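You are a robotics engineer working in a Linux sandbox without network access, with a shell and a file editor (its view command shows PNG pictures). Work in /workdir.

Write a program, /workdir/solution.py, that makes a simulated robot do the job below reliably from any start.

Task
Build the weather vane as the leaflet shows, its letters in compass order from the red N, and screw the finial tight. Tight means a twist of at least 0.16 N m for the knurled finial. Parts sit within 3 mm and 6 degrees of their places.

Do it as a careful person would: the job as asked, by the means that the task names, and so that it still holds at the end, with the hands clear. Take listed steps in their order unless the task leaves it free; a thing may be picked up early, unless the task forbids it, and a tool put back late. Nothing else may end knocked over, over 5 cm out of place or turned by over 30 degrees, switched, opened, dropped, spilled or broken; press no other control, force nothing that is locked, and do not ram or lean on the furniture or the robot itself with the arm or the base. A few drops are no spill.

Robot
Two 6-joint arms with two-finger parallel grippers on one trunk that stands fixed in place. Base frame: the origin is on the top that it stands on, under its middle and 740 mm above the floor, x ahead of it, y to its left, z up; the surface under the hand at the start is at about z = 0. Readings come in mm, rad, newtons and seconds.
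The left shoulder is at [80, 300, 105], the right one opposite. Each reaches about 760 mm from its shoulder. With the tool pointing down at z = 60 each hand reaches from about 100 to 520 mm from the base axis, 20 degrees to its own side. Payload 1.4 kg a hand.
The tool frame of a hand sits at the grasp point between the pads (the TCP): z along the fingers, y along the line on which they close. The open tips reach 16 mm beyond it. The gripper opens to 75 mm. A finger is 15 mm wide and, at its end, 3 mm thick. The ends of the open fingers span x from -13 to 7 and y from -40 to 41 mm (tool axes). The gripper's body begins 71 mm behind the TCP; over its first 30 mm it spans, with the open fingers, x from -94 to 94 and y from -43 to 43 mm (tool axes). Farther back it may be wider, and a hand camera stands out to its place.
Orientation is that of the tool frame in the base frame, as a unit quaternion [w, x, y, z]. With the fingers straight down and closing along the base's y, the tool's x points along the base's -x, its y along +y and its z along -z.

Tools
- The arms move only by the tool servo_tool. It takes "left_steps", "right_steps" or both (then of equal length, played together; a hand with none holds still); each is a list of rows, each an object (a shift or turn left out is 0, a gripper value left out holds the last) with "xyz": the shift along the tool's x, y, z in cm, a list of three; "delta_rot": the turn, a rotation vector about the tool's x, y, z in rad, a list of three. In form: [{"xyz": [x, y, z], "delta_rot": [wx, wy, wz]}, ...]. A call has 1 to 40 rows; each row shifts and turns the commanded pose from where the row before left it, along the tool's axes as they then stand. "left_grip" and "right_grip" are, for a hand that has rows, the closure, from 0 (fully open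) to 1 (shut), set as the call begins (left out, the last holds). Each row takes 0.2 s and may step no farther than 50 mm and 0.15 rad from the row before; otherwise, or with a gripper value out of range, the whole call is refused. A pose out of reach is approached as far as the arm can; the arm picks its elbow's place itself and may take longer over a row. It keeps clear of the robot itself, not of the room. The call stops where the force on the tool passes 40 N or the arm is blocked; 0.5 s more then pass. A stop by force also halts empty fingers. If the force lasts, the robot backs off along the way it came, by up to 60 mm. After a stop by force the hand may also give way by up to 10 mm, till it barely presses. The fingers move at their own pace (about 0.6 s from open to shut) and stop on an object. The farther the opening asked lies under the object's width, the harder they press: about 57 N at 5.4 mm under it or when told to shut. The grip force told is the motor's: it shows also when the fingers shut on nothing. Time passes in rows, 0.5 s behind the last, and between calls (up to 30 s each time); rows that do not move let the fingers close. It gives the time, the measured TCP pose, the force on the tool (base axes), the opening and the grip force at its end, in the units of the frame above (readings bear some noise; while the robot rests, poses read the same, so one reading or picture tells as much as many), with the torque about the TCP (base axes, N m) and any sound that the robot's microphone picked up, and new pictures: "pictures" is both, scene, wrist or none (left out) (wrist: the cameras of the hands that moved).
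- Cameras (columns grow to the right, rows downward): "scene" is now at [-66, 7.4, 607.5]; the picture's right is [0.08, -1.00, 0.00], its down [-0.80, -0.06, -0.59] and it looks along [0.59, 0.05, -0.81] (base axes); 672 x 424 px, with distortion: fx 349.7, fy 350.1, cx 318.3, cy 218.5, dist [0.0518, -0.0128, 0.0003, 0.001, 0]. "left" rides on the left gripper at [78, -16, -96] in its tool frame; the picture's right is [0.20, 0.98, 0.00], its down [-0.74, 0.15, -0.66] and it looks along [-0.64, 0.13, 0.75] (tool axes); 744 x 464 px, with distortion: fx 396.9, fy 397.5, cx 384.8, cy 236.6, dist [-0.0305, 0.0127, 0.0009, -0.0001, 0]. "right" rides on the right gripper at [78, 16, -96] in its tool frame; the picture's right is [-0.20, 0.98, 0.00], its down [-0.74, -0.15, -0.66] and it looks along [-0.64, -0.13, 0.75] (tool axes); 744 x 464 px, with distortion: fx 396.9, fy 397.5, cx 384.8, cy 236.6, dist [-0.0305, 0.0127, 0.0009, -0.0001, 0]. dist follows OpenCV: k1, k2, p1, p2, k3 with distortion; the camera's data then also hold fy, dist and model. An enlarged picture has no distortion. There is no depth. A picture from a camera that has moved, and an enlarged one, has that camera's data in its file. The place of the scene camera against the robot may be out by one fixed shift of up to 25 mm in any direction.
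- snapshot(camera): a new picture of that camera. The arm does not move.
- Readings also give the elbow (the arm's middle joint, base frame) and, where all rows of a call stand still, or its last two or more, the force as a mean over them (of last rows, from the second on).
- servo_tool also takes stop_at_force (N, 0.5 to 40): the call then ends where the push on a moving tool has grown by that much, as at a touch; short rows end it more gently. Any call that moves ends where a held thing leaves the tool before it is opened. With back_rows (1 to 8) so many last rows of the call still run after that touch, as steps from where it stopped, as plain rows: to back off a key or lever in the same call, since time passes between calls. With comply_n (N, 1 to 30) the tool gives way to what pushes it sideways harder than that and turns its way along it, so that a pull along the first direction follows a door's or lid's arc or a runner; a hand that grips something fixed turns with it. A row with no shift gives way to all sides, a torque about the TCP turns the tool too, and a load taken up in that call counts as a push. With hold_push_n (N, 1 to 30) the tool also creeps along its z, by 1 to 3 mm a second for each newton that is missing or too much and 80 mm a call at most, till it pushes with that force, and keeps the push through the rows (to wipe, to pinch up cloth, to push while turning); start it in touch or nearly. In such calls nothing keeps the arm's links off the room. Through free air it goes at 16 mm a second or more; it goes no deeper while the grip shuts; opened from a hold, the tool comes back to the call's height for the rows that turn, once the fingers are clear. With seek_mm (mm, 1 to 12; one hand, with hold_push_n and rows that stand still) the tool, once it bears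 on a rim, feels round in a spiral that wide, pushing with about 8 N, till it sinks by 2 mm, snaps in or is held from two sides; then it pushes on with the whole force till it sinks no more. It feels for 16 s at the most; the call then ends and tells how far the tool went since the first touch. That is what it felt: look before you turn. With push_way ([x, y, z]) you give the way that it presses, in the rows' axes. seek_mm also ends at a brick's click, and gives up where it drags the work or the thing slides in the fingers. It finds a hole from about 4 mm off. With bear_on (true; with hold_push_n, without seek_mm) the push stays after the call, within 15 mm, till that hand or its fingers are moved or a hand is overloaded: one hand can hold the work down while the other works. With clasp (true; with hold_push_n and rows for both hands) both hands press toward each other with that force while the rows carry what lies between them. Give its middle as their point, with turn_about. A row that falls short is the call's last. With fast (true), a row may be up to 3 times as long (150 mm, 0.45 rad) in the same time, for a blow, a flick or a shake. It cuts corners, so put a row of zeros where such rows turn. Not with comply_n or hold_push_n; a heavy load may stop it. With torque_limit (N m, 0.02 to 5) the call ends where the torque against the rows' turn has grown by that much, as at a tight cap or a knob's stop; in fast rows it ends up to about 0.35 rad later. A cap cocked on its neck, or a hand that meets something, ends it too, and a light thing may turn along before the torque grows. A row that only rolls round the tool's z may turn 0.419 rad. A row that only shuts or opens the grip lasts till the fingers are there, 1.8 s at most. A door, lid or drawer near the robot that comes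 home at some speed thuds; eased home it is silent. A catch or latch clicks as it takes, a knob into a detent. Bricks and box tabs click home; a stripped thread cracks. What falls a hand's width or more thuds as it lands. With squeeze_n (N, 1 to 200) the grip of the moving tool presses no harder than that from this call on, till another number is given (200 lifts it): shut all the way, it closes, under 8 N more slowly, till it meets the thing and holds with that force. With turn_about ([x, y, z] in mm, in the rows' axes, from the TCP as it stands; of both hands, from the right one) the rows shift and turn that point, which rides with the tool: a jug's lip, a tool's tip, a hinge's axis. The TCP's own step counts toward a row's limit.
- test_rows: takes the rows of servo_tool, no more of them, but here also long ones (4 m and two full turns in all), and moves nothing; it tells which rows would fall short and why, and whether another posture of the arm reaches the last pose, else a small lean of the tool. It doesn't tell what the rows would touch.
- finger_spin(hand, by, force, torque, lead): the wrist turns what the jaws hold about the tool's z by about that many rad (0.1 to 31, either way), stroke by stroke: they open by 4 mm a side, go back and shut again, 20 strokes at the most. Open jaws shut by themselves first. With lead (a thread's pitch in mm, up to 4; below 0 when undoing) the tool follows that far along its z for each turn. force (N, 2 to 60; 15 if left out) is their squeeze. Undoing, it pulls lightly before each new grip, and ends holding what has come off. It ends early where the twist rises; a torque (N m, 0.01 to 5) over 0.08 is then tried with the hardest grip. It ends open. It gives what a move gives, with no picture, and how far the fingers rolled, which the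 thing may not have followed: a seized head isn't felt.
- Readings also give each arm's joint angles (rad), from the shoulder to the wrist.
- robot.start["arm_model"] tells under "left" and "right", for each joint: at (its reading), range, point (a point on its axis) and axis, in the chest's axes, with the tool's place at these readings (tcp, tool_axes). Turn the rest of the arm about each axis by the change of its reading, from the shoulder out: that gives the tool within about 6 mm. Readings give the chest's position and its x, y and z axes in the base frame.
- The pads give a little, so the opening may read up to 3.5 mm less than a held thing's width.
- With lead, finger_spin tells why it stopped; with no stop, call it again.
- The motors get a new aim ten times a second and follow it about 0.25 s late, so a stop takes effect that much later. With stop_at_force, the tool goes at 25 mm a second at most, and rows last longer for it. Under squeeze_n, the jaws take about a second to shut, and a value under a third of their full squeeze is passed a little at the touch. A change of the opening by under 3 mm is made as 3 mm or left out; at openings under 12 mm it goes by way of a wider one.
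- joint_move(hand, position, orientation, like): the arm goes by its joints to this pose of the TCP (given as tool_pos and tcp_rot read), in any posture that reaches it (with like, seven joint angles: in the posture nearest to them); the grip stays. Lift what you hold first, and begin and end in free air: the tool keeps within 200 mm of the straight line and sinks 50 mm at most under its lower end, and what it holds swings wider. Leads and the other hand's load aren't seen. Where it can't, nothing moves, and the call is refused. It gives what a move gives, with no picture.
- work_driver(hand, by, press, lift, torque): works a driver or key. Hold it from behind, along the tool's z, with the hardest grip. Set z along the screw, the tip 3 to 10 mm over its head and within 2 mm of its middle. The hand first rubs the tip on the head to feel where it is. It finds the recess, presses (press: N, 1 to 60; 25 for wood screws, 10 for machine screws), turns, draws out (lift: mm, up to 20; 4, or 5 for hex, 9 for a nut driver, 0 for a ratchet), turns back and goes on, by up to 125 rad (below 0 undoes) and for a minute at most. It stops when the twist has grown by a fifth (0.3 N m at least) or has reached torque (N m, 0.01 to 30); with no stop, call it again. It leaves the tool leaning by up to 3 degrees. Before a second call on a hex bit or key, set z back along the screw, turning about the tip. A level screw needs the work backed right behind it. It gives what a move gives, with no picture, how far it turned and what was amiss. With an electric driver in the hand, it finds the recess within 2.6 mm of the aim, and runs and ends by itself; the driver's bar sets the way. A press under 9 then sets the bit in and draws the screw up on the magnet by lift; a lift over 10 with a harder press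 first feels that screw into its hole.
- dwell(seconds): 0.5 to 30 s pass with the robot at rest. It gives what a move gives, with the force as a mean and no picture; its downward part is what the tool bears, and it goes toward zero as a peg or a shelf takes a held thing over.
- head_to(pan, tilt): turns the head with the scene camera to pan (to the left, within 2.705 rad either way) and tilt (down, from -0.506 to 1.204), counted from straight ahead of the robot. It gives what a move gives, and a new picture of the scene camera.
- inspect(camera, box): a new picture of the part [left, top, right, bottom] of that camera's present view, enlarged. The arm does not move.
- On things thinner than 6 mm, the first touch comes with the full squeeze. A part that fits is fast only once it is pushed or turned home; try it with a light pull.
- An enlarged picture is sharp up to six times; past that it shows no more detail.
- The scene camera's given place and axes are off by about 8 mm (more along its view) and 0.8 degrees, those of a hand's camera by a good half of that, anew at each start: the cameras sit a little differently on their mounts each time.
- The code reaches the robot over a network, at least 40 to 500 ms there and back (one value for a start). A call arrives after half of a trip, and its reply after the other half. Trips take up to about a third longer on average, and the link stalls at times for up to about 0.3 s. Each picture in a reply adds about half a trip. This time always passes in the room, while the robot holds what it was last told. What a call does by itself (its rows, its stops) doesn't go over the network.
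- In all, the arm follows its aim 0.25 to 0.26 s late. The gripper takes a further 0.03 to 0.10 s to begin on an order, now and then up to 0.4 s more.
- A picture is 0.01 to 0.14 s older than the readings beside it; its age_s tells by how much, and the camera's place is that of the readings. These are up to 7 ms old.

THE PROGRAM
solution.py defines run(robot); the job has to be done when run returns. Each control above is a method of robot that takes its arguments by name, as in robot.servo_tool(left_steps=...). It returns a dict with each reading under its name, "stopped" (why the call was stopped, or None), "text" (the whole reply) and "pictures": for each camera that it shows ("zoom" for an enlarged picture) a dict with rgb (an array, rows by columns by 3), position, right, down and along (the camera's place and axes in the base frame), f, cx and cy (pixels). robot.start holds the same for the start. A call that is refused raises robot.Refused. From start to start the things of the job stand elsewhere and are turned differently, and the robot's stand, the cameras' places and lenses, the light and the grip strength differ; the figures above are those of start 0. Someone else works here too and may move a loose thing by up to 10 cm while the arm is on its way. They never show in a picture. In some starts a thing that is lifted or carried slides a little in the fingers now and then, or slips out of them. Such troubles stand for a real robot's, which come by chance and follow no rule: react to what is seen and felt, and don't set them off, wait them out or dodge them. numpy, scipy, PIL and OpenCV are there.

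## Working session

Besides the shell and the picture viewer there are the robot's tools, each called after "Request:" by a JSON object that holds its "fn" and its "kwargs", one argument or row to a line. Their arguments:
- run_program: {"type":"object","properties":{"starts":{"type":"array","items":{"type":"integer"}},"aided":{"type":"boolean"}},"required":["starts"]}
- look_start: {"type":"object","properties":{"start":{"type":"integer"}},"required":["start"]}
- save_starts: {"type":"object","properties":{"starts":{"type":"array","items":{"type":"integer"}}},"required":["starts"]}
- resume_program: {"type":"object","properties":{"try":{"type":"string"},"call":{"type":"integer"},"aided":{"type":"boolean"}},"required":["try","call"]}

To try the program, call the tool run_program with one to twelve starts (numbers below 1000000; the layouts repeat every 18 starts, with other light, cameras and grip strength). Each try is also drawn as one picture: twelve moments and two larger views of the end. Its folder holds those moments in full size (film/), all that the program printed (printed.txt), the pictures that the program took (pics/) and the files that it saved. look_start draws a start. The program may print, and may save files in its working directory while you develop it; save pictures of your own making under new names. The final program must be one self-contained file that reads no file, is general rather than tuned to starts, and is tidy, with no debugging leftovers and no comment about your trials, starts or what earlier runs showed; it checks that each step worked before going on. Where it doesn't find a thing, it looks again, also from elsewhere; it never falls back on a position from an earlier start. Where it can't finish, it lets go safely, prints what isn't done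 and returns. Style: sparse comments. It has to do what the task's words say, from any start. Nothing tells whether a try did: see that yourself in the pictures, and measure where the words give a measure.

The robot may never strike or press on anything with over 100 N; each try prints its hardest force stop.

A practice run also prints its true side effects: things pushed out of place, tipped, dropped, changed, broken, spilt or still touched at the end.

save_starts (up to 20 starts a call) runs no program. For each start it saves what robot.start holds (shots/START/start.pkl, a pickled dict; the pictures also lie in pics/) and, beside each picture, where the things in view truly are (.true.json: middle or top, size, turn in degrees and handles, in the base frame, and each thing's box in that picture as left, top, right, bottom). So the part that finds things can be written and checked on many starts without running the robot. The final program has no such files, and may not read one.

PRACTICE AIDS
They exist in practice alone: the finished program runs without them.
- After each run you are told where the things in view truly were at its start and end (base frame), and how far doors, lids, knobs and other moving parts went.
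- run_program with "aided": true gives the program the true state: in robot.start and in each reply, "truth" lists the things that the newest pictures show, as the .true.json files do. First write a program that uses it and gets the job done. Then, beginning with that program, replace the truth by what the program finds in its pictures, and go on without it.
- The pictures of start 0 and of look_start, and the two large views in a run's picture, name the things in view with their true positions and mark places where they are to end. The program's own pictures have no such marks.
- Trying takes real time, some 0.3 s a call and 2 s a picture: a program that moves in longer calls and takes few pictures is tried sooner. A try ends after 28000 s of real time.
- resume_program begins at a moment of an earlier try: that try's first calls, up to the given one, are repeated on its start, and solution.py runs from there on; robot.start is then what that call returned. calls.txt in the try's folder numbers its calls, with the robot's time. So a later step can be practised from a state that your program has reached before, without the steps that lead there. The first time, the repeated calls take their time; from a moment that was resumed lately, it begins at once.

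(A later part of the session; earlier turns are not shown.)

```bash
cd /workdir && cat src/h_bench.py src/i_plan.py src/j_work.py
```

```text
# ---------------------------------------------------------------- what is known about the table

PARK = {hand: vec(1.75 * s, 0.1, 1.15, 1.35, 0, 0) for hand, s in SIDE.items()}
BASES = np.vstack([POLE[:2]] + [beads(BASE[hand] + (0, s * y, 0), BASE[hand] + (0, s * y, z), r)
                                for hand, s in SIDE.items() for y, z, r in ((-70, 1, 48), (0, 160, 62), (60, 260, 70))])
FAMILIES = [HUB4, LONG_SLEEVE, LONG_SLEEVE], [FISH], [FINIAL, BRASS_SLEEVE], [HUB3, CUP, CUP, CUP]


class Bench:
    def __init__(self, rig):
        self.rig, self.things, self.foot, self.wall = rig, [], None, 700.0

    def obstacles(self, arm, without=None, alone=False):
        """What an arm has to keep clear of; alone takes the other arm to be out of the way."""
        other = self.rig.arms[OTHER[arm.hand]]
        big = [POLE, beads(BASE[other.hand], BASE[other.hand] + 130 * EZ, 62)] + [other.balls()] * (not alone)
        return Obstacles(np.vstack([t.balls() for t in self.things if t not in (without, arm.held)]), np.vstack(big), self.wall)

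    def table_view(self):
        rig = self.rig
        u = np.clip(rig.pixels('scene', np.array([(x, y, 0) for x in (50, 730) for y in (-560, 560)])), 0, rig.size('scene'))
        low, high = u.min(0), u.max(0)
        half = rig.size('scene') / 2 * rig.lenses['scene']['f'] / 1100
        counts = np.ceil((high - low - 12) / (2 * half - 12)).astype(int)
        return stitch([rig.enlarge('scene', vec(x, y), half) for x, y in zip(*grid(*map(np.linspace, low + half, high - half, counts)))])

    def survey(self):
        whole = self.rig.enlarge('scene', vec(0, 0), self.rig.size('scene'))
        view = self.table_view()
        keep_survey(whole, view)  #dbg
        self.interpret(whole, view)

    def interpret(self, whole, view):
        sight = Sight(view, 760)
        self.foot = Thing(FOOT, pose(view.on_level(sight.seeds(sight.colours['green'] & (sight.table > 0), 30, 1)[0], 12) * (1, 1, 0)))
        Fit([sight.silhouettes('green')], [self.foot], search=20, reaches=WIDE_REACHES, loose={self.foot: (30, 30, 20, 1.2, 1.2, 1)})
        self.foot.quality = Fit([view], [self.foot], reaches=(2.5, 1.5, 1), loose={self.foot: (9, 9, 9, 1.2, 1.2, 1)}).support()
        calibrate_scene(view, [self.foot])
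        self.wall = find_wall(whole)
        sight = Sight(view, self.wall)
        self.things = [self.foot, find_leaflet(whole, self.wall)]
        self.things += find_racks(sight, self.things, BASES)
        for kinds in FAMILIES:
            self.things += sight.hunt(kinds, self.things, BASES)
        calibrate_scene(view, [t for t in self.things if t is self.foot or t.kind in (HUB3, HUB4, LONG_SLEEVE, BRASS_SLEEVE, LETTER_RACK, CUP_RACK) and t.T[2, 2] > 0.999 and t.quality > 0.7])
        for thing in self.things[2:]:
            if thing.T[2, 2] < 0.999 or thing.kind in LETTERS:
                sight.judge(thing, self.things, (5, 5, 2, 3, 3, 3), (3, 2, 1.4, 1))
        show('survey', [view], self.things)  #dbg


# ---------------------------------------------------------------- choosing grasps

PLAY, BACK, LIFT = 5.5, 36.0, 40.0


class Grasps:
    """Tool poses on a part, from families (pinched point, closing axes, width, depth in the fingers, step, cost)."""

    def __init__(self, kind, families, symmetries=(np.eye(4),)):
        poses, widths, costs = [], [], []
        P = kind.solid.P[::len(kind.solid.P) // 350 + 1]
        for point, axes, width, depth, step, cost in families:
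            frames = np.array([np.c_[np.cross(y, z), y, z] for y in axes for z in [unit(np.cross(y, EX + 1e-6 * EZ))]])
            R = (frames[:, None, None] @ ry(np.arange(0, 360, step) * DEG)[:, None] @ rz(vec(0, PI))).reshape(-1, 3, 3)
            T = pose(point - R @ vec(-2, 0, depth), R)
            local = apply(inv(T), P)
            gaps = [hand_gaps(local, width + 2.4)[0] + 2] + [g for back in (0, 12, 25) for g in hand_gaps(local + (0, 0, back), width + 2 * PLAY)]
            T = T[np.min(gaps, (0, 2)) > 2]
            poses.append(T)
            widths += [width] * len(T)
            costs += [cost] * len(T)
        self.T, self.width, self.cost, self.symmetries = np.concatenate(poses), np.array(widths), np.array(costs), np.array(symmetries)


def turns(n):
    return pose(R=rz(np.arange(n) * 2 * PI / n))


GRASPS = {}


def grasps_of(kind):
    if kind not in GRASPS:
        round_rod = [rx(a) @ EY for a in np.arange(0, 180, 10) * DEG]
        if kind in (LONG_SLEEVE, BRASS_SLEEVE):
            h = kind.solid.points[:, 2].max()
            grasps = Grasps(kind, [((0, 0, h - 6), [EY], 18, 9, 3, 0), ((0, 0, h - 16), [EY], 18, 9, 6, 1)],
                            [*turns(24), *(turns(24) @ pose((0, 0, h), rx(PI)))])
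        elif kind in (HUB3, HUB4):
            families = [((23, 0, 14), [EY], 14.6, 10, 3, 0)] + [((0, 0, 14), [EY], 57.2, 10, 5, 1)] * (kind is HUB4)
            grasps = Grasps(kind, families, turns(round(2 * PI / kind.period)))
        elif kind is FINIAL:
            grasps = Grasps(kind, [((0, 0, 11.5), [EY], 28, 9, 5, 0)], turns(24))
        elif kind is FISH:
            grasps = Grasps(kind, [((0, 0, 15), [EY], 20, 9, 5, 0)] + [((x, 0, 13), round_rod, 6, 10, 15, x / 10) for x in (26, 45)])
        else:
            places = (18, 25) if kind is CUP else (20, 30, 39)
            grasps = Grasps(kind, [((x, 0, 7), round_rod, 6, 10.5, 15, 0) for x in places] + [((0, 0, 9), [EY], 12.5, 11, 10, 0)])
        GRASPS[kind] = grasps
    return GRASPS[kind]


def backed(T, distance):
    return T @ pose((0, 0, -distance))


def reach_cost(arm, poses):
    """For each candidate (last axis of a stack of poses), what it costs to come near the joints' limits."""
    Q = ik(arm.hand, np.asarray(poses))
    margin = joint_margin(Q - arm.error(Q)).min(0)
    return np.where(margin > 0.09, 60 * np.maximum(0, 0.35 - margin) ** 2, np.inf)


def room_cost(arm, poses, opening, obstacles):
    """For each candidate, what it costs to come near other things."""
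    gap = np.full(len(opening), FAR)
    for T in poses:
        live = gap > 0.5
        gap[live] = np.minimum(gap[live], obstacles.of_arm(arm.hand, ik(arm.hand, T[live]), opening[live]))
    return np.where(gap > 0.5, 12 * np.exp(-gap / 3.5) + 2 * np.exp(-gap / 15), np.inf)


def cheapest(bound, rest):
    """Index and cost of the best candidate, given a cheap share of the cost and a function for the rest."""
    order, best = np.argsort(bound, axis=None), (None, np.inf)
    for k in range(0, np.isfinite(bound).sum(), 60):
        chunk = order[k:k + 60]
        if bound.flat[chunk[0]] + 0.2 + k / 250 >= best[1]:
            break
        cost = bound.flat[chunk] + rest(*np.unravel_index(chunk, bound.shape))
        if cost.min() < best[1]:
            best = np.unravel_index(chunk[cost.argmin()], bound.shape), cost.min()
    return best


def pick_costs(arm, kind, T, obstacles, allowed=True):
    """For each grasp of a part at pose T, the cost of its best variant and that variant's symmetry."""
    grasps = grasps_of(kind)
    tool = (T @ grasps.symmetries)[:, None] @ grasps.T
    cost = np.where((tool[..., 2, 2] < 0.2) & allowed, grasps.cost, np.inf)
    live = np.isfinite(cost)
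    poses = np.array([tool[live], backed(tool[live], BACK), shifted(tool[live], LIFT * EZ)])
    cost[live] += reach_cost(arm, poses)
    live = np.isfinite(cost)
    poses = [tool[live], backed(tool[live], BACK / 2), backed(tool[live], BACK), shifted(tool[live], LIFT * EZ)]
    cost[live] += room_cost(arm, poses, np.broadcast_to(grasps.width, cost.shape)[live] + 2 * PLAY, obstacles)
    return cost.min(0), grasps.symmetries[cost.argmin(0)]


class Site:
    """Where a part goes: its seat on a host, and how far above that it begins to engage."""

    def __init__(self, host, seat, entry, slides=False):
        self.host, self.seat, self.entry, self.slides = host, seat, entry, slides

    def goal(self, height=0.0):
        return self.host.world() @ shifted(self.seat, height * EZ)


class Plan:
    def __init__(self, arm=None, part=None, symmetry=None, grasp=None, width=0.0, site=None, height=0.0, cost=np.inf):
        self.arm, self.part, self.symmetry, self.grasp, self.width = arm, part, symmetry, grasp, width
        self.site, self.height, self.cost = site, height, cost


def release_heights(arm, tool, opening, site, obstacles):
    """How far above its seat each grasp has to let go of a part that slides down the mast, and what the way costs."""
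    heights, costs = np.full(len(tool), np.inf), np.full(len(tool), np.inf)
    live = np.ones(len(tool), bool)
    worst = np.zeros(len(tool))
    for height in [site.entry + 25, *np.linspace(site.entry - 12, 0, int(site.entry / 14) + 1)]:
        T = shifted(tool[live], height * EZ)
        worst[live] = np.maximum(worst[live], room_cost(arm, [T, backed(T, BACK)], opening[live], obstacles) + reach_cost(arm, [T, backed(T, BACK)]))
        cost = worst + 0.04 * height + 0.0008 * height ** 2 + (np.inf if height > site.entry else 0)
        heights, costs = np.where(cost < costs, height, heights), np.minimum(cost, costs)
        live &= np.isfinite(worst)
    return heights, costs


def place_plan(arm, G, width, first, sites, obstacles):
    """The best of some grasps G, which cost first so far, at the best of some sites."""
    tool = np.array([site.goal() for site in sites])[:, None] @ G
    site = sites[0]
    above = shifted(tool, (site.entry + 25) * EZ)
    bound = first + reach_cost(arm, [above] if site.slides else [above, tool, backed(tool, BACK)])
    heights = np.zeros(bound.shape)

    def rest(s, g):
        T, opening = tool[s, g], width[g] + 2 * PLAY
        if site.slides:
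            heights[s, g], cost = release_heights(arm, T, opening, site, obstacles)
            return cost
        return room_cost(arm, [T, backed(T, BACK / 2), backed(T, BACK), above[s, g]], opening, obstacles)

    best, cost = cheapest(bound, rest)
    if best is None:
        return Plan(), None
    s, g = best
    return Plan(arm, None, None, G[g], width[g], sites[s], heights[s, g], cost), g


def plan_transfer(bench, part, sites, picks=None):
    """The best way for either arm to take a part straight to one of some sites."""
    best, grasps = Plan(), grasps_of(part.kind)
    for arm in bench.rig.arms.values():
        obstacles = bench.obstacles(arm, part, alone=True)
        costs, symmetries = pick_costs(arm, part.kind, part.world(), obstacles)
        live = np.nonzero(costs < best.cost)[0]
        if len(live):
            plan, g = place_plan(arm, grasps.T[live], grasps.width[live], costs[live], sites, obstacles)
            if plan.cost < best.cost:
                best, plan.part, plan.symmetry = plan, part, symmetries[live[g]]
    return best


# ---------------------------------------------------------------- seeing and moving one part

NEW_POSE, NEAR_POSE = (6, 6, 6, 3, 3, 3), (2, 2, 2, 0.8, 0.8, 0.8)
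IN_HAND, STANDING, ROCKING = (1.5, 0.6, 1.5, 2, 3, 2), (2, 2, 0.6, 0.5, 0.5, 4), (1.2, 1.2, 0.4, 0.3, 0.3, 0.01)
SEATED = (0.3, 0.3, 0.5, 1.2, 1.2, 4)


class Worker:
    def __init__(self, rig, bench):
        self.rig, self.bench = rig, bench

    def travel(self, arm, goal, speed=170.0):
        path = find_path(arm.hand, arm.q, goal, self.bench.obstacles(arm), arm.opening, arm.load())
        if path is None:
            raise Trouble(f'the {arm.hand} arm finds no free way')
        arm.follow(path[1:], speed, learn=0.5)

    def calibrate_camera(self, arm):
        """Finds where a hand's camera sits against its fingers."""
        pairs = []
        for opening in (25, OPEN):
            arm.grip(opening)
            tips = [(x, y * (opening / 2 + 8), z) for x in (-25, 7) for y in (-1, 1) for z in (-20, 16)]
            view = self.rig.look(arm.hand, apply(arm.frame.T, tips), 10)
            view.blockers = []
            pairs += [(view, Frame(finger.T, arm.frame, solid=finger.solid)) for finger in arm.fingers]
        fit = Fit([], [], search=10, pairs=pairs, loose={arm.mount: (4, 4, 4, 0.4, 0.4, 0.4)})
        note('mount', arm.hand, fit.support(), arm.mount.T[:3, 3])  #dbg

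    def locate(self, arm):
        """Finds a hand's true pose from the known things that its camera sees; gives the pairs of view and thing."""
        view = self.rig.enlarge(arm.hand, vec(0, 0), self.rig.size(arm.hand))
        eye, start = view.frame.world(), arm.frame.T
        things = [t for t in self.bench.things if t is not arm.held and t.parent not in [a.frame for a in self.rig.arms.values()]]
        near = [t for t in things if t.kind is not LEAFLET and view.inside(view.project(t.middle()), -60) and norm(t.middle() - eye[:3, 3]) < 600]
        best = 0, start, []
        for roll in (0, -3.5, 3.5):
            arm.frame.T = turning(rot(eye[:3, 2] * roll * DEG), start[:3, 3]) @ start
            arm.frame.expect(start, NEW_POSE)
            fit = Fit([view], near, search=32, reaches=(7, 5, 3.5, 2.5, 1.8), most=130, others=[arm.held] * bool(arm.held))
            if fit.seen() > 60:
                best = max(best, (fit.support(), arm.frame.T, [t for t in near if fit.support(t) > 0.5]), key=lambda b: b[0])
            if best[0] > 0.62:
                break
        arm.frame.T = best[1] if best[0] > 0.4 else start
        note('locate', arm.hand, best[0], fit.seen(), len(near), len(best[2]), apart(start, best[1]))  #dbg
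        show('locate', [view], near)  #dbg
        arm.learn()
        return [(view, t) for t in best[2]]

    def measure(self, arms, P, bodies, loose, search=3.0, context=()):
        """Fits bodies about the points P to enlarged views from the scene camera and the cameras of some arms."""
        views = [self.rig.look(camera, P, 8 + search) for camera in ['scene'] + [arm.hand for arm in arms]]
        pairs = list(context) + [(view, body) for view in views for body in bodies]
        pairs += [(view, finger) for view in views for finger in arms[0].fingers if view.frame is not arms[0].mount]
        others = [t for t in self.bench.things if t not in bodies and norm(t.middle() - P.mean(0)) < t.solid.radius + 110]
        fit = Fit([], bodies, search, (3.5, 2.5, 1.6, 1.0, 0.7) if search > 4 else (2.0, 1.3, 0.9, 0.7), 260, pairs, others, loose)
        fit.views = views
        note('measure', [(b.kind.name[:6], [f'{fit.support(b, v):.2f}/{fit.seen(b, v):.0f}' for v in views]) for b in bodies],  #dbg
             [np.r_[f.T[:3, 3] - T[:3, 3], apart(f.T, T)[1] / DEG] for f, T in fit.before.items()])  #dbg
        show('measure', views, bodies + arms[0].fingers)  #dbg
        for arm in arms:
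            arm.learn()
        return fit

    def pick(self, plan):
        arm, part = plan.arm, plan.part

        def tool():
            return part.world() @ plan.symmetry @ plan.grasp

        self.travel(arm, ik(arm.hand, backed(tool(), BACK)))
        arm.grip(plan.width + 2 * PLAY)
        context = self.locate(arm)
        resting_flat = part.T[2, 2] > 0.999
        for back, search in ((BACK, 8.0), (14, 3.0)):
            if back < BACK:
                arm.come(backed(tool(), back), tool()[:3, 2] * 16)
                context = []
            P = np.vstack([part.balls()[:, :3], apply(arm.frame.T, [(0, 0, 10)])])
            fit = self.measure([arm], P, [part], {arm.frame: NEW_POSE if context else NEAR_POSE,
                                                  part: STANDING if resting_flat else (2, 2, 1.5, 3, 3, 3)}, search, [c for c in context if c[1] is not part])
            if fit.support(part) < 0.45:
                raise Trouble(f'the {part.kind.name} is not where it was')
        miss = (inv(backed(tool(), 14)) @ arm.frame.T)[:3, 3]
        note('pick miss', miss)  #dbg
        if norm(miss) > 1.0:
            arm.come(backed(tool(), 14), tool()[:3, 2] * 16)
        arm.follow(arm.line(tool()), 40)
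        grasp = inv(part.world() @ plan.symmetry) @ arm.frame.T
        note('grasp off', (inv(plan.grasp) @ grasp)[:3, 3], apart(grasp, plan.grasp)[1] / DEG)  #dbg
        arm.grip(0, 20)
        note('width', arm.opening)  #dbg
        if not -3.6 < arm.opening - plan.width < 2.5:
            raise Trouble(f'the fingers missed the {part.kind.name}')
        part.T, part.parent, arm.held = inv(plan.grasp @ pose((inv(plan.grasp) @ grasp)[:3, 3] * (1, 0, 1))), arm.frame, part
        arm.follow(arm.line(shifted(arm.frame.T, LIFT * EZ)), 60)
        self.measure([arm], part.balls()[:, :3], [part], {arm.frame: NEAR_POSE, part: (2, 0.8, 2, 3, 4, 3)}, 5.0)

    def post_watcher(self, plan):
        """Puts the idle arm where it is out of the way and its camera sees the place where a part engages."""
        worker, arm = plan.arm, self.rig.arms[OTHER[plan.arm.hand]]
        pick, hover = plan.part.world() @ plan.symmetry @ plan.grasp, plan.site.goal(plan.site.entry) @ plan.grasp
        mouth = apply(plan.site.goal(plan.site.entry), (0, 0, 0 if plan.site.slides else -PEG))
        Q = ik(worker.hand, np.array([pick, shifted(pick, 90 * EZ), shifted(hover, 40 * EZ), plan.site.goal(plan.height) @ plan.grasp]))
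        Q = np.vstack([Q, np.linspace(Q[1], Q[2], 6)])
        distance, azimuth, rise = grid([260, 320, 380, 450], np.arange(-1.6, 1.61, 0.2) + heading(mouth - BASE[arm.hand]), vec(8, 20, 32, 45) * DEG)
        R = tool_rot(azimuth, 62 * DEG - rise)
        sight = (rz(azimuth) @ ry(rise))[..., 0]
        posts = ik(arm.hand, pose(mouth - sight * distance[:, None] - R @ arm.mount.T[:3, 3], R))
        posts = np.vstack([arm.q, posts[joint_margin(posts) > 0.2]])
        obstacles = self.bench.obstacles(arm, alone=True)
        free = obstacles.of_arm(arm.hand, posts, arm.opening) > 22
        centres, radii = arm_balls(arm.hand, posts)
        room = ball_gaps(centres, radii, worker.balls(Q)).min(1)
        eyes = fk(arm.hand, posts) @ arm.mount.T
        scene = self.rig.scene.world()[:3, 3]
        lines = np.vstack([beads(P, scene, 22) for P in (mouth, pick[:3, 3])])
        cost = 30 * np.exp(-room / 25) + 4 * (ball_gaps(centres, radii, lines).min(1) < 0) + np.where(free & (room > 30), 0, np.inf)
        ray = unit(mouth - eyes[:, :3, 3])
        cost += np.linalg.norm(mouth - eyes[:, :3, 3], axis=1) / 250 + np.where((ray * eyes[:, :3, 2]).sum(1) > 0.88, 0, np.inf)
        cost += sum(2 * (ray @ unit(mouth - eye)) ** 2 for eye in (scene, (hover @ worker.mount.T)[:3, 3]))
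        marks = apply(inv(hover), mouth + np.array([(x, y, z) for x, y in ((6, 0), (-6, 0), (0, 6), (0, -6)) for z in (-8, 0, 8, 16)]))
        for k in np.nonzero(np.isfinite(cost))[0]:
            eye = apply(inv(hover), eyes[k, :3, 3])
            hidden = BODIES[worker.hand].hides(eye, marks, grow=5)
            for s, finger in FINGERS.items():
                hidden |= finger.hides(eye - s * plan.width / 2 * EY, marks - s * plan.width / 2 * EY)
            cost[k] += 8 * hidden.mean()
        cost[0] -= 1.0
        best = int(cost.argmin())
        note('post', arm.hand, best, cost[best], room[best], posts[best])  #dbg
        if not np.isfinite(cost[best]):
            self.travel(arm, PARK[arm.hand])
            return []
        if best:
            self.travel(arm, posts[best])
            self.locate(arm)
        return [arm]

    def place(self, plan, watchers):
        arm, part, site = plan.arm, plan.part, plan.site
        tip = vec(0, 0, 0 if site.slides else -PEG)
        foot = self.bench.foot

        def tool(height):
            return site.goal(height) @ inv(part.T)

        def look(search=3.0, first=False, context=()):
            P = apply(part.world(), tip) + np.array([(x, y, z) for x, y in ((18, 0), (-18, 0), (0, 18), (0, -18)) for z in (-30, 45)])
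            loose = {arm.frame: NEW_POSE if first else NEAR_POSE, part: IN_HAND, foot: ROCKING}
            loose.update({a.frame: (1.4, 1.4, 1.4, 0.5, 0.5, 0.5) for a in watchers})
            if site.host is not foot:
                loose[site.host] = SEATED
            fit = self.measure([arm] + watchers, P, list(dict.fromkeys([part, site.host, foot])), loose, search, context)
            off = inv(site.goal()) @ part.world()
            at = apply(off, tip) - tip
            note('off', at - site.entry * EZ, rotvec(off[:3, :3]) / DEG, np.sqrt(np.diag(fit.doubt(part, tip, site.host))))  #dbg
            return at, rotvec(off[:3, :3])

        self.travel(arm, ik(arm.hand, tool(site.entry + 25)))
        self.locate(arm)
        look(8.0, True)
        for attempt in range(7):
            arm.come(tool(site.entry + 3.5), -15 * EZ)
            at, turn = look()
            if norm(at[:2]) < 0.7 and norm(turn[:2]) < 1.3 * DEG and (site.slides or abs(turn[2]) < 2.5 * DEG):
                break
        height = site.entry - 7
        while True:
            arm.follow(arm.line(tool(height)), 40)
            look()
            if height <= plan.height:
                break
            height = max(plan.height, height - 45)
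        part.attach(site.host)
        part.T, arm.held = site.seat, None
        arm.grip(plan.width + 2 * PLAY)
        arm.follow(arm.line(backed(arm.frame.T, BACK)), 70)
        self.measure([arm] + watchers, part.balls()[:, :3], list(dict.fromkeys([part, site.host, foot])), {arm.frame: NEAR_POSE, part: (0.3, 0.3, 5, 1.2, 1.2, 8), foot: ROCKING}, 5.0)
        note('seated', (inv(site.seat) @ part.T)[:3, 3], rotvec((inv(site.seat) @ part.T)[:3, :3]) / DEG)  #dbg

    def transfer(self, plan):
        note('PLAN', plan.part.kind.name, plan.arm.hand, plan.cost, plan.width, plan.height)  #dbg
        watchers = self.post_watcher(plan)
        self.pick(plan)
        self.place(plan, watchers)

    def begin(self):
        for hand, arm in self.rig.arms.items():
            arm.follow([vec(arm.q[0], -0.35, 1.7, 1.25, 0, 0)], 200)
            arm.sync()
            arm.follow([vec(-0.3 * SIDE[hand], -0.2, 1.9, 1.3, 0, 0)], 200, learn=0.7)
            self.calibrate_camera(arm)
            arm.follow([vec(SIDE[hand], -0.3, 1.5, 1.3, 0, 0), PARK[hand]], 220, learn=0.7)
        self.rig.turn_head(0.0, 0.9)
        self.bench.survey()
```

```bash
cd /workdir; cat dev/hooks.py dev/r1.py dev/d4.py dev/d6.py dev/vis.py dev/p1.py dev/sh.py; cat par.sh dev/par.sh 2>/dev/null; ls sv survey shots | head -100
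```

```text
import pickle, time, os
_T0=time.time(); _N=[0]; _LOG=[None]; _RIG=[None]; _CALLS=[0]
def _fmt(x):
    if isinstance(x,np.ndarray): return '['+' '.join(_fmt(v) for v in x)+']'
    if isinstance(x,(float,np.floating)): return f'{x:.2f}'.rstrip('0').rstrip('.') if abs(x)<10 else f'{x:.1f}'.rstrip('0').rstrip('.')
    if isinstance(x,(list,tuple)): return '('+' '.join(_fmt(v) for v in x)+')'
    return str(x)
def note(*a):
    if _LOG[0] is None: _LOG[0]=open('log.txt','w')
    print(f'{time.time()-_T0:.0f}s c{_CALLS[0]} i{_N[0]}',*map(_fmt,a),file=_LOG[0],flush=True)
SHOW=True
def show(tag,views,bodies):
    if SHOW:
        ims=[]
        for view in views:
            im=(255*(view.rgb[:,:,::-1]/255.)**0.75).astype(np.uint8)
            for b in bodies:
                o=Outline(view,b,bodies,220); o.match(0.6)
                if not len(o.P): continue
                r=o.misses()[0]; good=(o.found>0)&(abs(r)<0.3+0.9*o.mm)
                for u,g in zip(o.u,good): cv2.circle(im,tuple(np.int32(u*8)),9,(0,200,0) if g else (255,0,255),-1,cv2.LINE_AA,3)
            ims.append(im if len(views)==1 else cv2.resize(im,(640,400),interpolation=cv2.INTER_AREA))
        cv2.imwrite(f'i{_N[0]:03d}_{tag}.jpg',np.hstack(ims),[1,80])
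    _N[0]+=1
class Counted:
    def __init__(s,robot): s.r=robot; s.start=robot.start; s.Refused=robot.Refused
    def __getattr__(s,n):
        def f(**k):
            _CALLS[0]+=1
            return getattr(s.r,n)(**k)
        return f
ALLKINDS={k.name:k for k in [LONG_SLEEVE,BRASS_SLEEVE,HUB4,HUB3,CUP,FISH,FINIAL,FOOT,LETTER_RACK,CUP_RACK,LEAFLET]+LETTERS}
def checkpoint(w,extra=None):
    rig,b=w.rig,w.bench; frames=b.things+[a.frame for a in rig.arms.values()]
    st=dict(calls=_CALLS[0],wall=b.wall,head=rig.head.T,scene=rig.scene.T,lenses={n:{k:v for k,v in l.items() if k in('rgb','f','cx','cy','dist')} for n,l in rig.lenses.items()},extra=extra,
        things=[(t.kind.name,t.T,frames.index(t.parent) if t.parent else None,t.quality) for t in b.things],
        arms={h:dict(errors=a.errors,lag=a.lag,way=a.way,order=a.order,mount=a.mount.T,held=b.things.index(a.held) if a.held else None) for h,a in rig.arms.items()})
    for l in st['lenses'].values(): l['rgb']=l['rgb'].shape
    pickle.dump(st,open(f'ck{_CALLS[0]}.pkl','wb')); note('CHECKPOINT',_CALLS[0])
def restore(robot,path):
    st=pickle.load(open(path,'rb')); _CALLS[0]=st['calls']
    fake=dict(position=[0,0,0],right=EX,down=EY,along=EZ)
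    robot.start=dict(robot.start); robot.start['pictures']={n:dict(fake,**dict(l,rgb=np.zeros(l['rgb'],np.uint8))) for n,l in st['lenses'].items()}
    rig=Rig(robot); b=Bench(rig); w=(Builder if 'Builder' in globals() else Worker)(rig,b); b.wall=st['wall']; rig.head.T=st['head']; rig.scene.T=st['scene']
    b.things=[Thing(ALLKINDS[n],T) for n,T,_,_ in st['things']]; frames=b.things+[a.frame for a in rig.arms.values()]; b.foot=b.things[0]
    for t,(_,_,p,q) in zip(b.things,st['things']): t.parent=None if p is None else frames[p]; t.quality=q
    for h,a in rig.arms.items():
        s=st['arms'][h]; a.errors,a.lag,a.way,a.order,a.mount.T=s['errors'],s['lag'],s['way'],s['order'],s['mount']
        a.held=None if s['held'] is None else b.things[s['held']]; a.update()
    return w,st['extra']
def keep_survey(whole,view):
    if not os.path.exists('survey.pkl'): pickle.dump([(cv2.imencode('.png',v.rgb)[1],v.f,v.centre,v.frame.parent.T) for v in (whole,view)],open('survey.pkl','wb'))
def run(robot):
    rig=Rig(Counted(robot)); bench=Bench(rig); w=Worker(rig,bench)
    w.begin(); checkpoint(w); print(os.getcwd(),os.path.exists('/workdir/dev/r1.py'))
    note([(t.kind.name,t.quality) for t in bench.things])
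    for kind,seat in ((LONG_SLEEVE,26),(HUB4,76)):
        sites=[Site(bench.foot,S@pose((0,0,seat)),MAST_TOP-seat,True) for S in turns(24)]
        plan=min((plan_transfer(bench,t,sites) for t in bench.things if t.kind is kind and t.parent is None),key=lambda p:p.cost)
        w.transfer(plan); checkpoint(w)
exec(open('/workdir/dev/vis.py').read())
def note(*a): pass
def show(*a): pass
KINDS=[LONG_SLEEVE,BRASS_SLEEVE,HUB4,HUB3,CUP,FISH,FINIAL,FOOT,CUP_RACK,LETTER_RACK]+LETTERS
def kind_of(name): return [k for k in (CUP_RACK,*KINDS) if k.name in name][0]
def views_of(a):
    if a.isdigit():
        k=int(a); d=pickle.load(open(f'sv/{k}.pkl','rb')); p=d['full']['pictures']['scene']
        head=Frame(camera_pose(p)); cam=Frame(pose(),head); v=stitch0(d['tiles'],cam)
        Km=np.array([[p['f'],0,p['cx']],[0,p['fy'],p['cy']],[0,0,1]]); ov=View(cv2.undistort(p['rgb'],Km,np.array(p['dist'])),p['f'],(p['cx'],p['cy']),cam)
        return k,ov,v
    L=pickle.load(open(f'runs/{a}/survey.pkl','rb')); cam=Frame(pose(),Frame(L[0][3]))
    return (int(a.split('start')[1])%18,*[View(cv2.imdecode(b,1),f,c,cam) for b,f,c,_ in L])
def score(k,things):
    tr=truth_of(k); out=[]; used=set()
    for t in things:
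        if t.kind is LEAFLET: continue
        c=t.middle(); e=min([(norm(c[:2]-x['centre'][:2]),i,x) for i,x in enumerate(tr) if kind_of(x['name']) is t.kind] or [(-1,-1,None)],key=lambda a:a[0])
        if e[2] is None: continue
        tilt=math.degrees(math.acos(np.clip(t.T[2,2],-1,1))); dt=abs(tilt-e[2]['tilt'])
        if e[0]<25: used.add(e[1])
        if e[0]>9 or dt>12 or t.quality<0.62: out.append(f"{t.kind.name[:6]} q{t.quality:.2f} e{e[0]:.0f}"+(f' tilt{tilt:.0f}/{e[2]["tilt"]}' if dt>12 else ''))
    return out+[f"MISS {kind_of(x['name']).name[:6]}{x['centre'][:2]}t{x['tilt']}".replace('.0','') for i,x in enumerate(tr) if i not in used]
if __name__=='__main__':
  for a in sys.argv[1:]:
    t0=time.time(); k,ov,v=views_of(a)
    b=Bench(None); b.interpret(ov,v)
    print(a,len(b.things),f'{time.time()-t0:.0f}s',' | '.join(score(k,b.things)),flush=True)
    if a.isdigit(): pickle.dump((b.wall,v.frame.world(),[(t.kind.name,t.world(),t.quality) for t in b.things]),open(f'sv/found{k}.pkl','wb'))
    cv2.imwrite(f'/tmp/d_{a}.jpg',draw(v,b.things))
import sys; A=sys.argv[1:]; sys.argv=['x']
exec(open('/workdir/dev/d4.py').read())
ims=[]
COL={'wood':(60,140,200),'steel':(255,120,0),'dark':(0,0,0),'green':(0,160,0),'red':(0,0,255),'copper':(200,0,200),'brass':(0,255,255)}
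for a in A:
    k,ov,v=views_of(a); s=Sight(v,740); im=np.full_like(v.rgb,235)
    for c,col in COL.items(): im[s.colours[c]]=col
    im[s.table==0]//=2
    o=cv2.imread(f'/tmp/d_{a}.jpg'); W=im.shape[1]; x0=int(W*0.13); x1=int(W*0.87)
    ims+=[cv2.resize(i[:,x0:x1],(800,int(800*i.shape[0]/(x1-x0))),interpolation=cv2.INTER_AREA) for i in (o,im)]
mont(ims,2)
import os; os.environ["OMP_NUM_THREADS"]="1"; os.environ["OPENBLAS_NUM_THREADS"]="1"
import sys,pickle,glob,time,json,os
for f in sorted(glob.glob('/workdir/src/*.py')):
    if os.environ.get('UPTO','z')>=os.path.basename(f)[0]: exec(compile(open(f).read(),f,'exec'))
exec(open('/workdir/dev/xlib.py').read())
np.set_printoptions(linewidth=200,suppress=True,precision=2)
def draw(view,bodies,sc=1.0,gam=0.8,fit=None):
    im=cv2.resize((255*(view.rgb[:,:,::-1]/255.)**gam).astype(np.uint8),None,fx=sc,fy=sc,interpolation=cv2.INTER_CUBIC)
    for b in bodies:
        o=Outline(view,b,bodies,3000); o.match(0.6)
        if not len(o.P): continue
        r=o.misses()[0]; good=(o.found>0)&(abs(r)<0.3+0.9*o.mm)
        for u,g in zip(o.u,good):
            cv2.circle(im,tuple(np.int32(((u+0.5)*sc-0.5)*8)),6,(0,200,0) if g else (255,0,255),-1,cv2.LINE_AA,3)
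    return im
def mont(ims,cols,path='/tmp/m.png',sc=1.0):
    ims=[cv2.resize(i,None,fx=sc,fy=sc,interpolation=cv2.INTER_AREA) if sc!=1 else i for i in ims]
    h=max(i.shape[0] for i in ims);w=max(i.shape[1] for i in ims)
    W=np.zeros((h*((len(ims)+cols-1)//cols),w*cols,3),np.uint8)
    for j,i in enumerate(ims): W[(j//cols)*h:(j//cols)*h+i.shape[0],(j%cols)*w:(j%cols)*w+i.shape[1]]=i
    cv2.imwrite(path,W)
def ortho(C):
    C=C.copy(); U,_,V=np.linalg.svd(C[:3,:3]); C[:3,:3]=U@V; return C
def rectify(view,O,A,B,ra,rb,s=5,grid=10,gam=0.55):
    a=np.arange(ra[0],ra[1],1/s);b=np.arange(rb[1],rb[0],-1/s)
    P=O+a[None,:,None]*A+b[:,None,None]*B
    u=view.project(P).astype(np.float32)
    im=cv2.remap((255*(view.rgb[:,:,::-1]/255.)**gam).astype(np.uint8),u[...,0],u[...,1],cv2.INTER_CUBIC)
    ov=im.copy()
    for v in range(int(np.ceil(ra[0]/grid))*grid,int(ra[1]),grid):
        x=int((v-ra[0])*s);cv2.line(ov,(x,0),(x,9999),(0,0,255) if v==0 else (255,200,0),1);cv2.putText(im,str(v),(x+1,10),0,0.35,(0,0,255));cv2.putText(ov,str(v),(x+1,10),0,0.35,(0,0,255))
    for v in range(int(np.ceil(rb[0]/grid))*grid,int(rb[1]),grid):
        y=int((rb[1]-v)*s);cv2.line(ov,(0,y),(9999,y),(0,0,255) if v==0 else (255,200,0),1);cv2.putText(im,str(v),(1,y-1),0,0.35,(0,0,255));cv2.putText(ov,str(v),(1,y-1),0,0.35,(0,0,255))
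    return cv2.addWeighted(im,0.6,ov,0.4,0)
def zview(z,frame=None): return View(z['rgb'],z['f'],(z['cx'],z['cy']),frame or Frame(ortho(cam_of(z))))
def stitch0(tiles,frame,f=1000.0):
    lo=np.min([(-c)/ff for rgb,ff,c in tiles],0)*f; hi=np.max([(vec(*rgb.shape[1::-1])-1-c)/ff for rgb,ff,c in tiles],0)*f
    size=np.floor(hi-lo).astype(int); out=np.zeros((size[1],size[0],3),np.uint8)
    for rgb,ff,c in tiles:
        k=f/ff; M=np.array([[k,0,-c[0]*k-lo[0]],[0,k,-c[1]*k-lo[1]]])
        cv2.warpAffine(rgb,M,tuple(size),out,cv2.INTER_LINEAR,cv2.BORDER_TRANSPARENT)
    return View(out,f,-lo,frame)
def truth_of(k):
    T={}
    for src in [pickle.load(open(f'sv/{k}.pkl','rb'))['full']['truth'],pickle.load(open(f'survey/{k}.pkl','rb'))[2]['truth']]+[json.load(open(f))['things'] for f in glob.glob(f'shots/{k}/pics/*.true.json')]:
        for t in src: T.setdefault((t['name'],round(t['centre'][0]/6),round(t['centre'][1]/6)),t)
    return list(T.values())
def tune(p,st,cost,n=8):
    p=np.array(p,float); st=np.array(st,float); best=cost(p)
    for it in range(n):
        for j in range(len(p)):
            for s in (1,-1):
                moved=False
                while st[j]:
                    q=p.copy(); q[j]+=s*st[j]; c=cost(q)
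                    if c<best-1e-4: p,best,moved=q,c,True
                    else: break
                if moved: break
        best=cost(p); st*=0.75
    print(round(best,4),p,flush=True); return p
def miss_cost(F,cap=1.0):
    return np.mean([np.average(np.where(o.found>0,np.minimum(abs(o.misses()[0]),cap),cap),weights=o.weight) for o in F.outlines if len(o.P)])
exec(open('/workdir/dev/vis.py').read())
KINDS={k.name:k for k in [LONG_SLEEVE,BRASS_SLEEVE,HUB4,HUB3,CUP,FISH,FINIAL,FOOT,LETTER_RACK,CUP_RACK,LEAFLET]+LETTERS}
class FA:
    def __init__(s,h): s.hand=h; s.held=None
    def error(s,q): return 0*q
    def balls(s): return np.zeros((0,4))
class FR: arms={h:FA(h) for h in SIDE}
def load(k):
    wall,cam,L=pickle.load(open(f'sv/found{k}.pkl','rb')); b=Bench(FR); b.wall=wall
    b.things=[Thing(KINDS[n],T) for n,T,q in L]; b.foot=b.things[0]; return b
def desc(p):
    if p.arm is None: return 'NONE'
    T=p.part.world()@p.symmetry@p.grasp; U=p.site.goal(p.height)@p.grasp
    f=lambda T:f"lean {math.degrees(math.acos(-T[2,2])):.0f} q {np.round(ik(p.arm.hand,T),1)}"
    return f"{p.arm.hand[0]} c {p.cost:.1f} w {p.width:.0f} h {p.height:.0f} | {f(T)} | {f(U)}"
if __name__=='__main__':
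  for k in map(int,sys.argv[1:]):
    b=load(k); print(k,b.foot.T[:3,3]); z=COLLAR; done=[]
    for kind in (LONG_SLEEVE,HUB4,'L',LONG_SLEEVE,HUB3,'C',BRASS_SLEEVE,FISH,FINIAL):
        if kind in 'LC' if isinstance(kind,str) else False:
            hub=done[-1]; n=4 if kind=='L' else 3
            for j,kk in enumerate(LETTERS if kind=='L' else [CUP]*3):
                c=[t for t in b.things if t.kind is kk and t.parent is None]
                if not c: continue
                t0=time.time(); part=c[0]; res=[]
                for S in turns(12):
                    p=plan_transfer(b,part,[Site(hub,S@pose((SOCKET_R,0,HUB_HEIGHT)),PEG)]); res.append(p)
                print('  ',kk.name,f'{time.time()-t0:.1f}s',' '.join(f'{p.cost:.0f}' for p in res),desc(min(res,key=lambda p:p.cost)))
                b.things.remove(part)
            continue
        c=[t for t in b.things if t.kind is kind and t.parent is None]
        seat=z; z+=kind.solid.points[:,2].max() if kind is not FISH else 26
        if not c:
            part=Thing(kind,pose((0,0,seat))); part.parent=b.foot; b.things.append(part); done.append(part); continue
        t0=time.time()
        p=min((plan_transfer(b,part,[Site(b.foot,S@pose((0,0,seat)),MAST_TOP-seat,True) for S in turns(24)]) for part in c),key=lambda p:p.cost)
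        print('  ',kind.name,f'{time.time()-t0:.1f}s',desc(p))
        part=p.part or c[0]; part.parent=b.foot; part.T=pose((0,0,seat)); done.append(part)
import sys,cv2,glob,numpy as np
d=sys.argv[1]; ims=[]
for n in sys.argv[2:]:
    im=cv2.imread(glob.glob(f'/workdir/runs/{d}*/i{int(n):03d}_*.jpg')[0]); cv2.putText(im,n,(4,16),0,0.6,(0,0,255),2); ims.append(im)
W=max(i.shape[1] for i in ims)
out=np.vstack([np.pad(i,((0,0),(0,W-i.shape[1]),(0,0))) for i in ims])
if W>1600: out=cv2.resize(out,None,fx=1600/W,fy=1600/W,interpolation=cv2.INTER_AREA)
cv2.imwrite('/tmp/m.png',out)
#!/bin/bash
# par.sh script args...: splits args over two processes
s=$1; shift; a=(); b=(); i=0
for x in "$@"; do if ((i++%2)); then b+=($x); else a+=($x); fi; done
cd /workdir; python3 $s "${a[@]}" > /tmp/pa.txt 2>&1 & python3 $s "${b[@]}" > /tmp/pb.txt 2>&1; wait; cat /tmp/pa.txt /tmp/pb.txt
shots:
0
1
10
11
12
13
14
15
16
17
2
3
4
5
6
7
8
9

survey:
0.pkl
1.pkl
10.pkl
11.pkl
12.pkl
13.pkl
14.pkl
15.pkl
16.pkl
17.pkl
2.pkl
3.pkl
4.pkl
5.pkl
6.pkl
7.pkl
8.pkl
9.pkl

sv:
0.pkl
1.pkl
10.pkl
11.pkl
12.pkl
13.pkl
14.pkl
15.pkl
16.pkl
17.pkl
2.pkl
3.pkl
4.pkl
5.pkl
6.pkl
7.pkl
8.pkl
9.pkl
found0.pkl
found1.pkl
found10.pkl
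found11.pkl
found12.pkl
found13.pkl
found14.pkl
found15.pkl
found16.pkl
found17.pkl
found2.pkl
found3.pkl
found4.pkl
found5.pkl
found6.pkl
found7.pkl
found8.pkl
found9.pkl
```

```bash
cd /workdir && (time dev/par.sh dev/d4.py $(seq 0 17)) 2>&1 | cut -c1-400; ls runs; cat dev/e7.py
```

```text
0 12 18s four-w q0.70 e10 tilt179/0 | wind c q0.76 e250 tilt53/90 | wind c q0.70 e257 | MISS long s[373, 213]t0 | MISS north [393, 380]t2 | MISS east l[275, 430]t2 | MISS south [452, 356]t2 | MISS west l[334, 405]t2 | MISS wind c[266, -49]t90 | MISS wind c[476, -160]t50 | MISS fish p[524, -289]t3 | MISS letter[356, 375]t0
2 16 14s MISS south [435, 321]t2 | MISS fish p[525, -214]t52
4 14 15s cup ra q0.59 e514 | MISS north [358, 162]t2 | MISS east l[237, 120]t2 | MISS south [418, 183]t2 | MISS west l[297, 141]t2
6 13 19s cup ra q0.54 e604 | long s q0.56 e691 tilt73/0 | wind c q0.62 e17 | MISS long s[545, -100]t0 | MISS north [326, 203]t2 | MISS east l[198, 202]t2 | MISS south [390, 204]t2 | MISS west l[262, 202]t2 | MISS long s[451, -122]t0
8 13 15s finial q0.74 e1 tilt41/90 | MISS north [367, 374]t2 | MISS east l[239, 373]t2 | MISS south [431, 374]t2 | MISS west l[303, 374]t2 | MISS fish p[580, -233]t3 | MISS letter[335, 354]t0
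10 14 16s cup ra q0.60 e518 | MISS north [362, 229]t2 | MISS east l[235, 210]t2 | MISS south [425, 238]t2 | MISS west l[298, 219]t2
12 17 15s south  q0.71 e9 | wind c q0.75 e294 tilt103/90 | three- q0.60 e9 | MISS long s[588, 77]t0 | MISS wind c[492, -191]t81
14 12 20s cup ra q0.61 e581 | four-w q0.77 e7 tilt179/0 | wind c q0.86 e17 tilt111/90 | three- q0.61 e4 | MISS long s[185, -229]t0 | MISS north [309, 190]t2 | MISS east l[188, 230]t2 | MISS south [370, 169]t2 | MISS west l[248, 210]t2 | MISS long s[318, 62]t0
16 18 14s four-w q0.82 e8 tilt180/0 | wind c q0.71 e327 tilt113/90 | MISS wind c[627, -141]t90
1 18 16s finial q0.74 e1 tilt39/90 | wind c q0.80 e239 tilt108/90 | MISS wind c[526, -270]t87
3 14 16s cup ra q0.55 e630 | finial q0.56 e412 tilt116/90 | MISS north [305, 360]t2 | MISS east l[177, 372]t2 | MISS south [368, 353]t2 | MISS west l[241, 366]t2 | MISS finial[544, 55]t90 | MISS letter[271, 343]t0
5 17 19s finial q0.75 e1 tilt57/90 | MISS south [458, 282]t2
7 14 17s cup ra q0.57 e591 | fish p q0.81 e5 tilt177/3 | wind c q0.71 e500 tilt155/90 | MISS north [413, 270]t2 | MISS east l[286, 260]t2 | MISS south [477, 276]t2 | MISS west l[350, 265]t2 | MISS wind c[398, -421]t90 | MISS letter[383, 248]t0
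9 17 15s fish p q0.87 e11 | wind c q0.72 e239 tilt102/90 | MISS south [506, 278]t2 | MISS wind c[452, -61]t90
11 13 21s MISS north [390, 318]t2 | MISS east l[263, 333]t2 | MISS south [454, 310]t2 | MISS west l[327, 325]t2 | MISS fish p[309, -103]t3 | MISS letter[356, 302]t0
13 13 23s cup ra q0.56 e523 | fish p q0.50 e9 | finial q0.74 e2 tilt46/90 | wind c q0.61 e2 | wind c q0.47 e4 | MISS north [341, 309]t2 | MISS east l[216, 337]t2 | MISS south [403, 294]t2 | MISS west l[279, 323]t2 | MISS wind c[200, -275]t115 | MISS letter[305, 297]t0
15 14 22s cup ra q0.55 e516 | MISS north [432, 245]t2 | MISS east l[305, 230]t2 | MISS south [496, 252]t2 | MISS west l[369, 237]t2
17 17 17s east l q0.61 e6 | three- q0.61 e11 | MISS fish p[610, -250]t105

real	2m48.892s
user	5m2.549s
sys	0m5.026s
002_start0
003_start0
004_start0
005_start4
006_start4
007_start4
007_start6
008_start6
009_start6
010_start0
010_start1
010_start10
010_start11
010_start2
010_start3
010_start4
010_start5
010_start6
010_start7
010_start8
010_start9
011_start12
011_start13
011_start14
011_start15
011_start16
011_start17
012_start18
013_start19
013_start20
013_start21
013_start22
013_start23
013_start24
013_start25
013_start26
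013_start27
014_start28
014_start29
014_start30
014_start31
014_start32
014_start33
014_start34
014_start35
015_start4
import pickle
def run(robot):
    rig=Rig(robot); out={'start':robot.start,'fing':[]}
    for hand,arm in rig.arms.items():
        arm.follow([vec(arm.q[0],-0.35,1.7,1.25,0,0)],200)
        print(hand,'lag',np.round((arm.order-arm.read)*1000),arm.way)
        arm.follow([vec(-0.3*SIDE[hand],-0.2,1.9,1.3,0,0)],200)
        for w in (75,30,0):
            arm.grip(w)
            v=rig.look(hand,apply(arm.frame.T,[(x,y,z) for x in (-10,7) for y in (-w/2-5,w/2+5) for z in (-15,16)]),8)
            out['fing'].append((hand,arm.opening,arm.mount.T,v.rgb,v.f,v.centre))
        arm.grip(75)
        arm.follow([vec(1.0*SIDE[hand],-0.3,1.5,1.3,0,0),vec(1.75*SIDE[hand],0.1,1.15,1.35,0,0)],200)
        print(hand,'lag',np.round((arm.order-arm.read)*1000),arm.way, rig.reply['time_s'])
    rig.turn_head(0.0,0.9)
    out['full']=rig.reply; out['tiles']=[]
    P=np.array([(x,y,0) for x in (50,680) for y in (-540,540)])
    u=np.clip(rig.pixels('scene',P),0,rig.size('scene')); lo,hi=u.min(0),u.max(0)
    half=rig.size('scene')/2*rig.lenses['scene']['f']/1150
    n=np.ceil((hi-lo)/(2*half-12)).astype(int); print(lo,hi,n)
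    for y in np.linspace(lo[1]+half[1],hi[1]-half[1],n[1]):
        for x in np.linspace(lo[0]+half[0],hi[0]-half[0],n[0]):
            v=rig.enlarge('scene',vec(x,y),half); out['tiles'].append((v.rgb,v.f,v.centre))
    pickle.dump(out,open('survey.pkl','wb'))
```

View /workdir/start0/pics/000_scene.png

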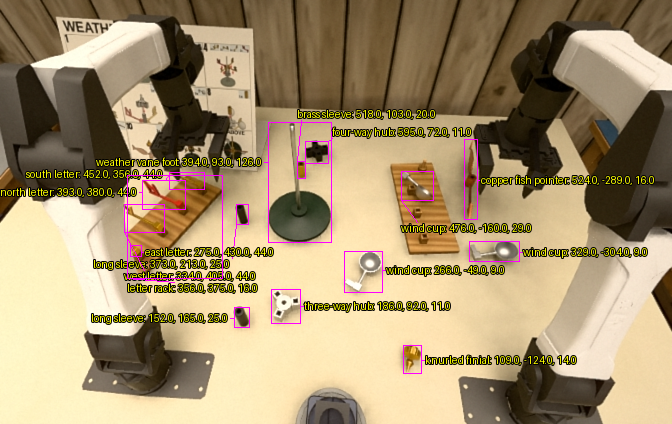

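```bash
cd /workdir && python3 dev/d6.py 4 7 13 && echo ok
```

```text
ok
```

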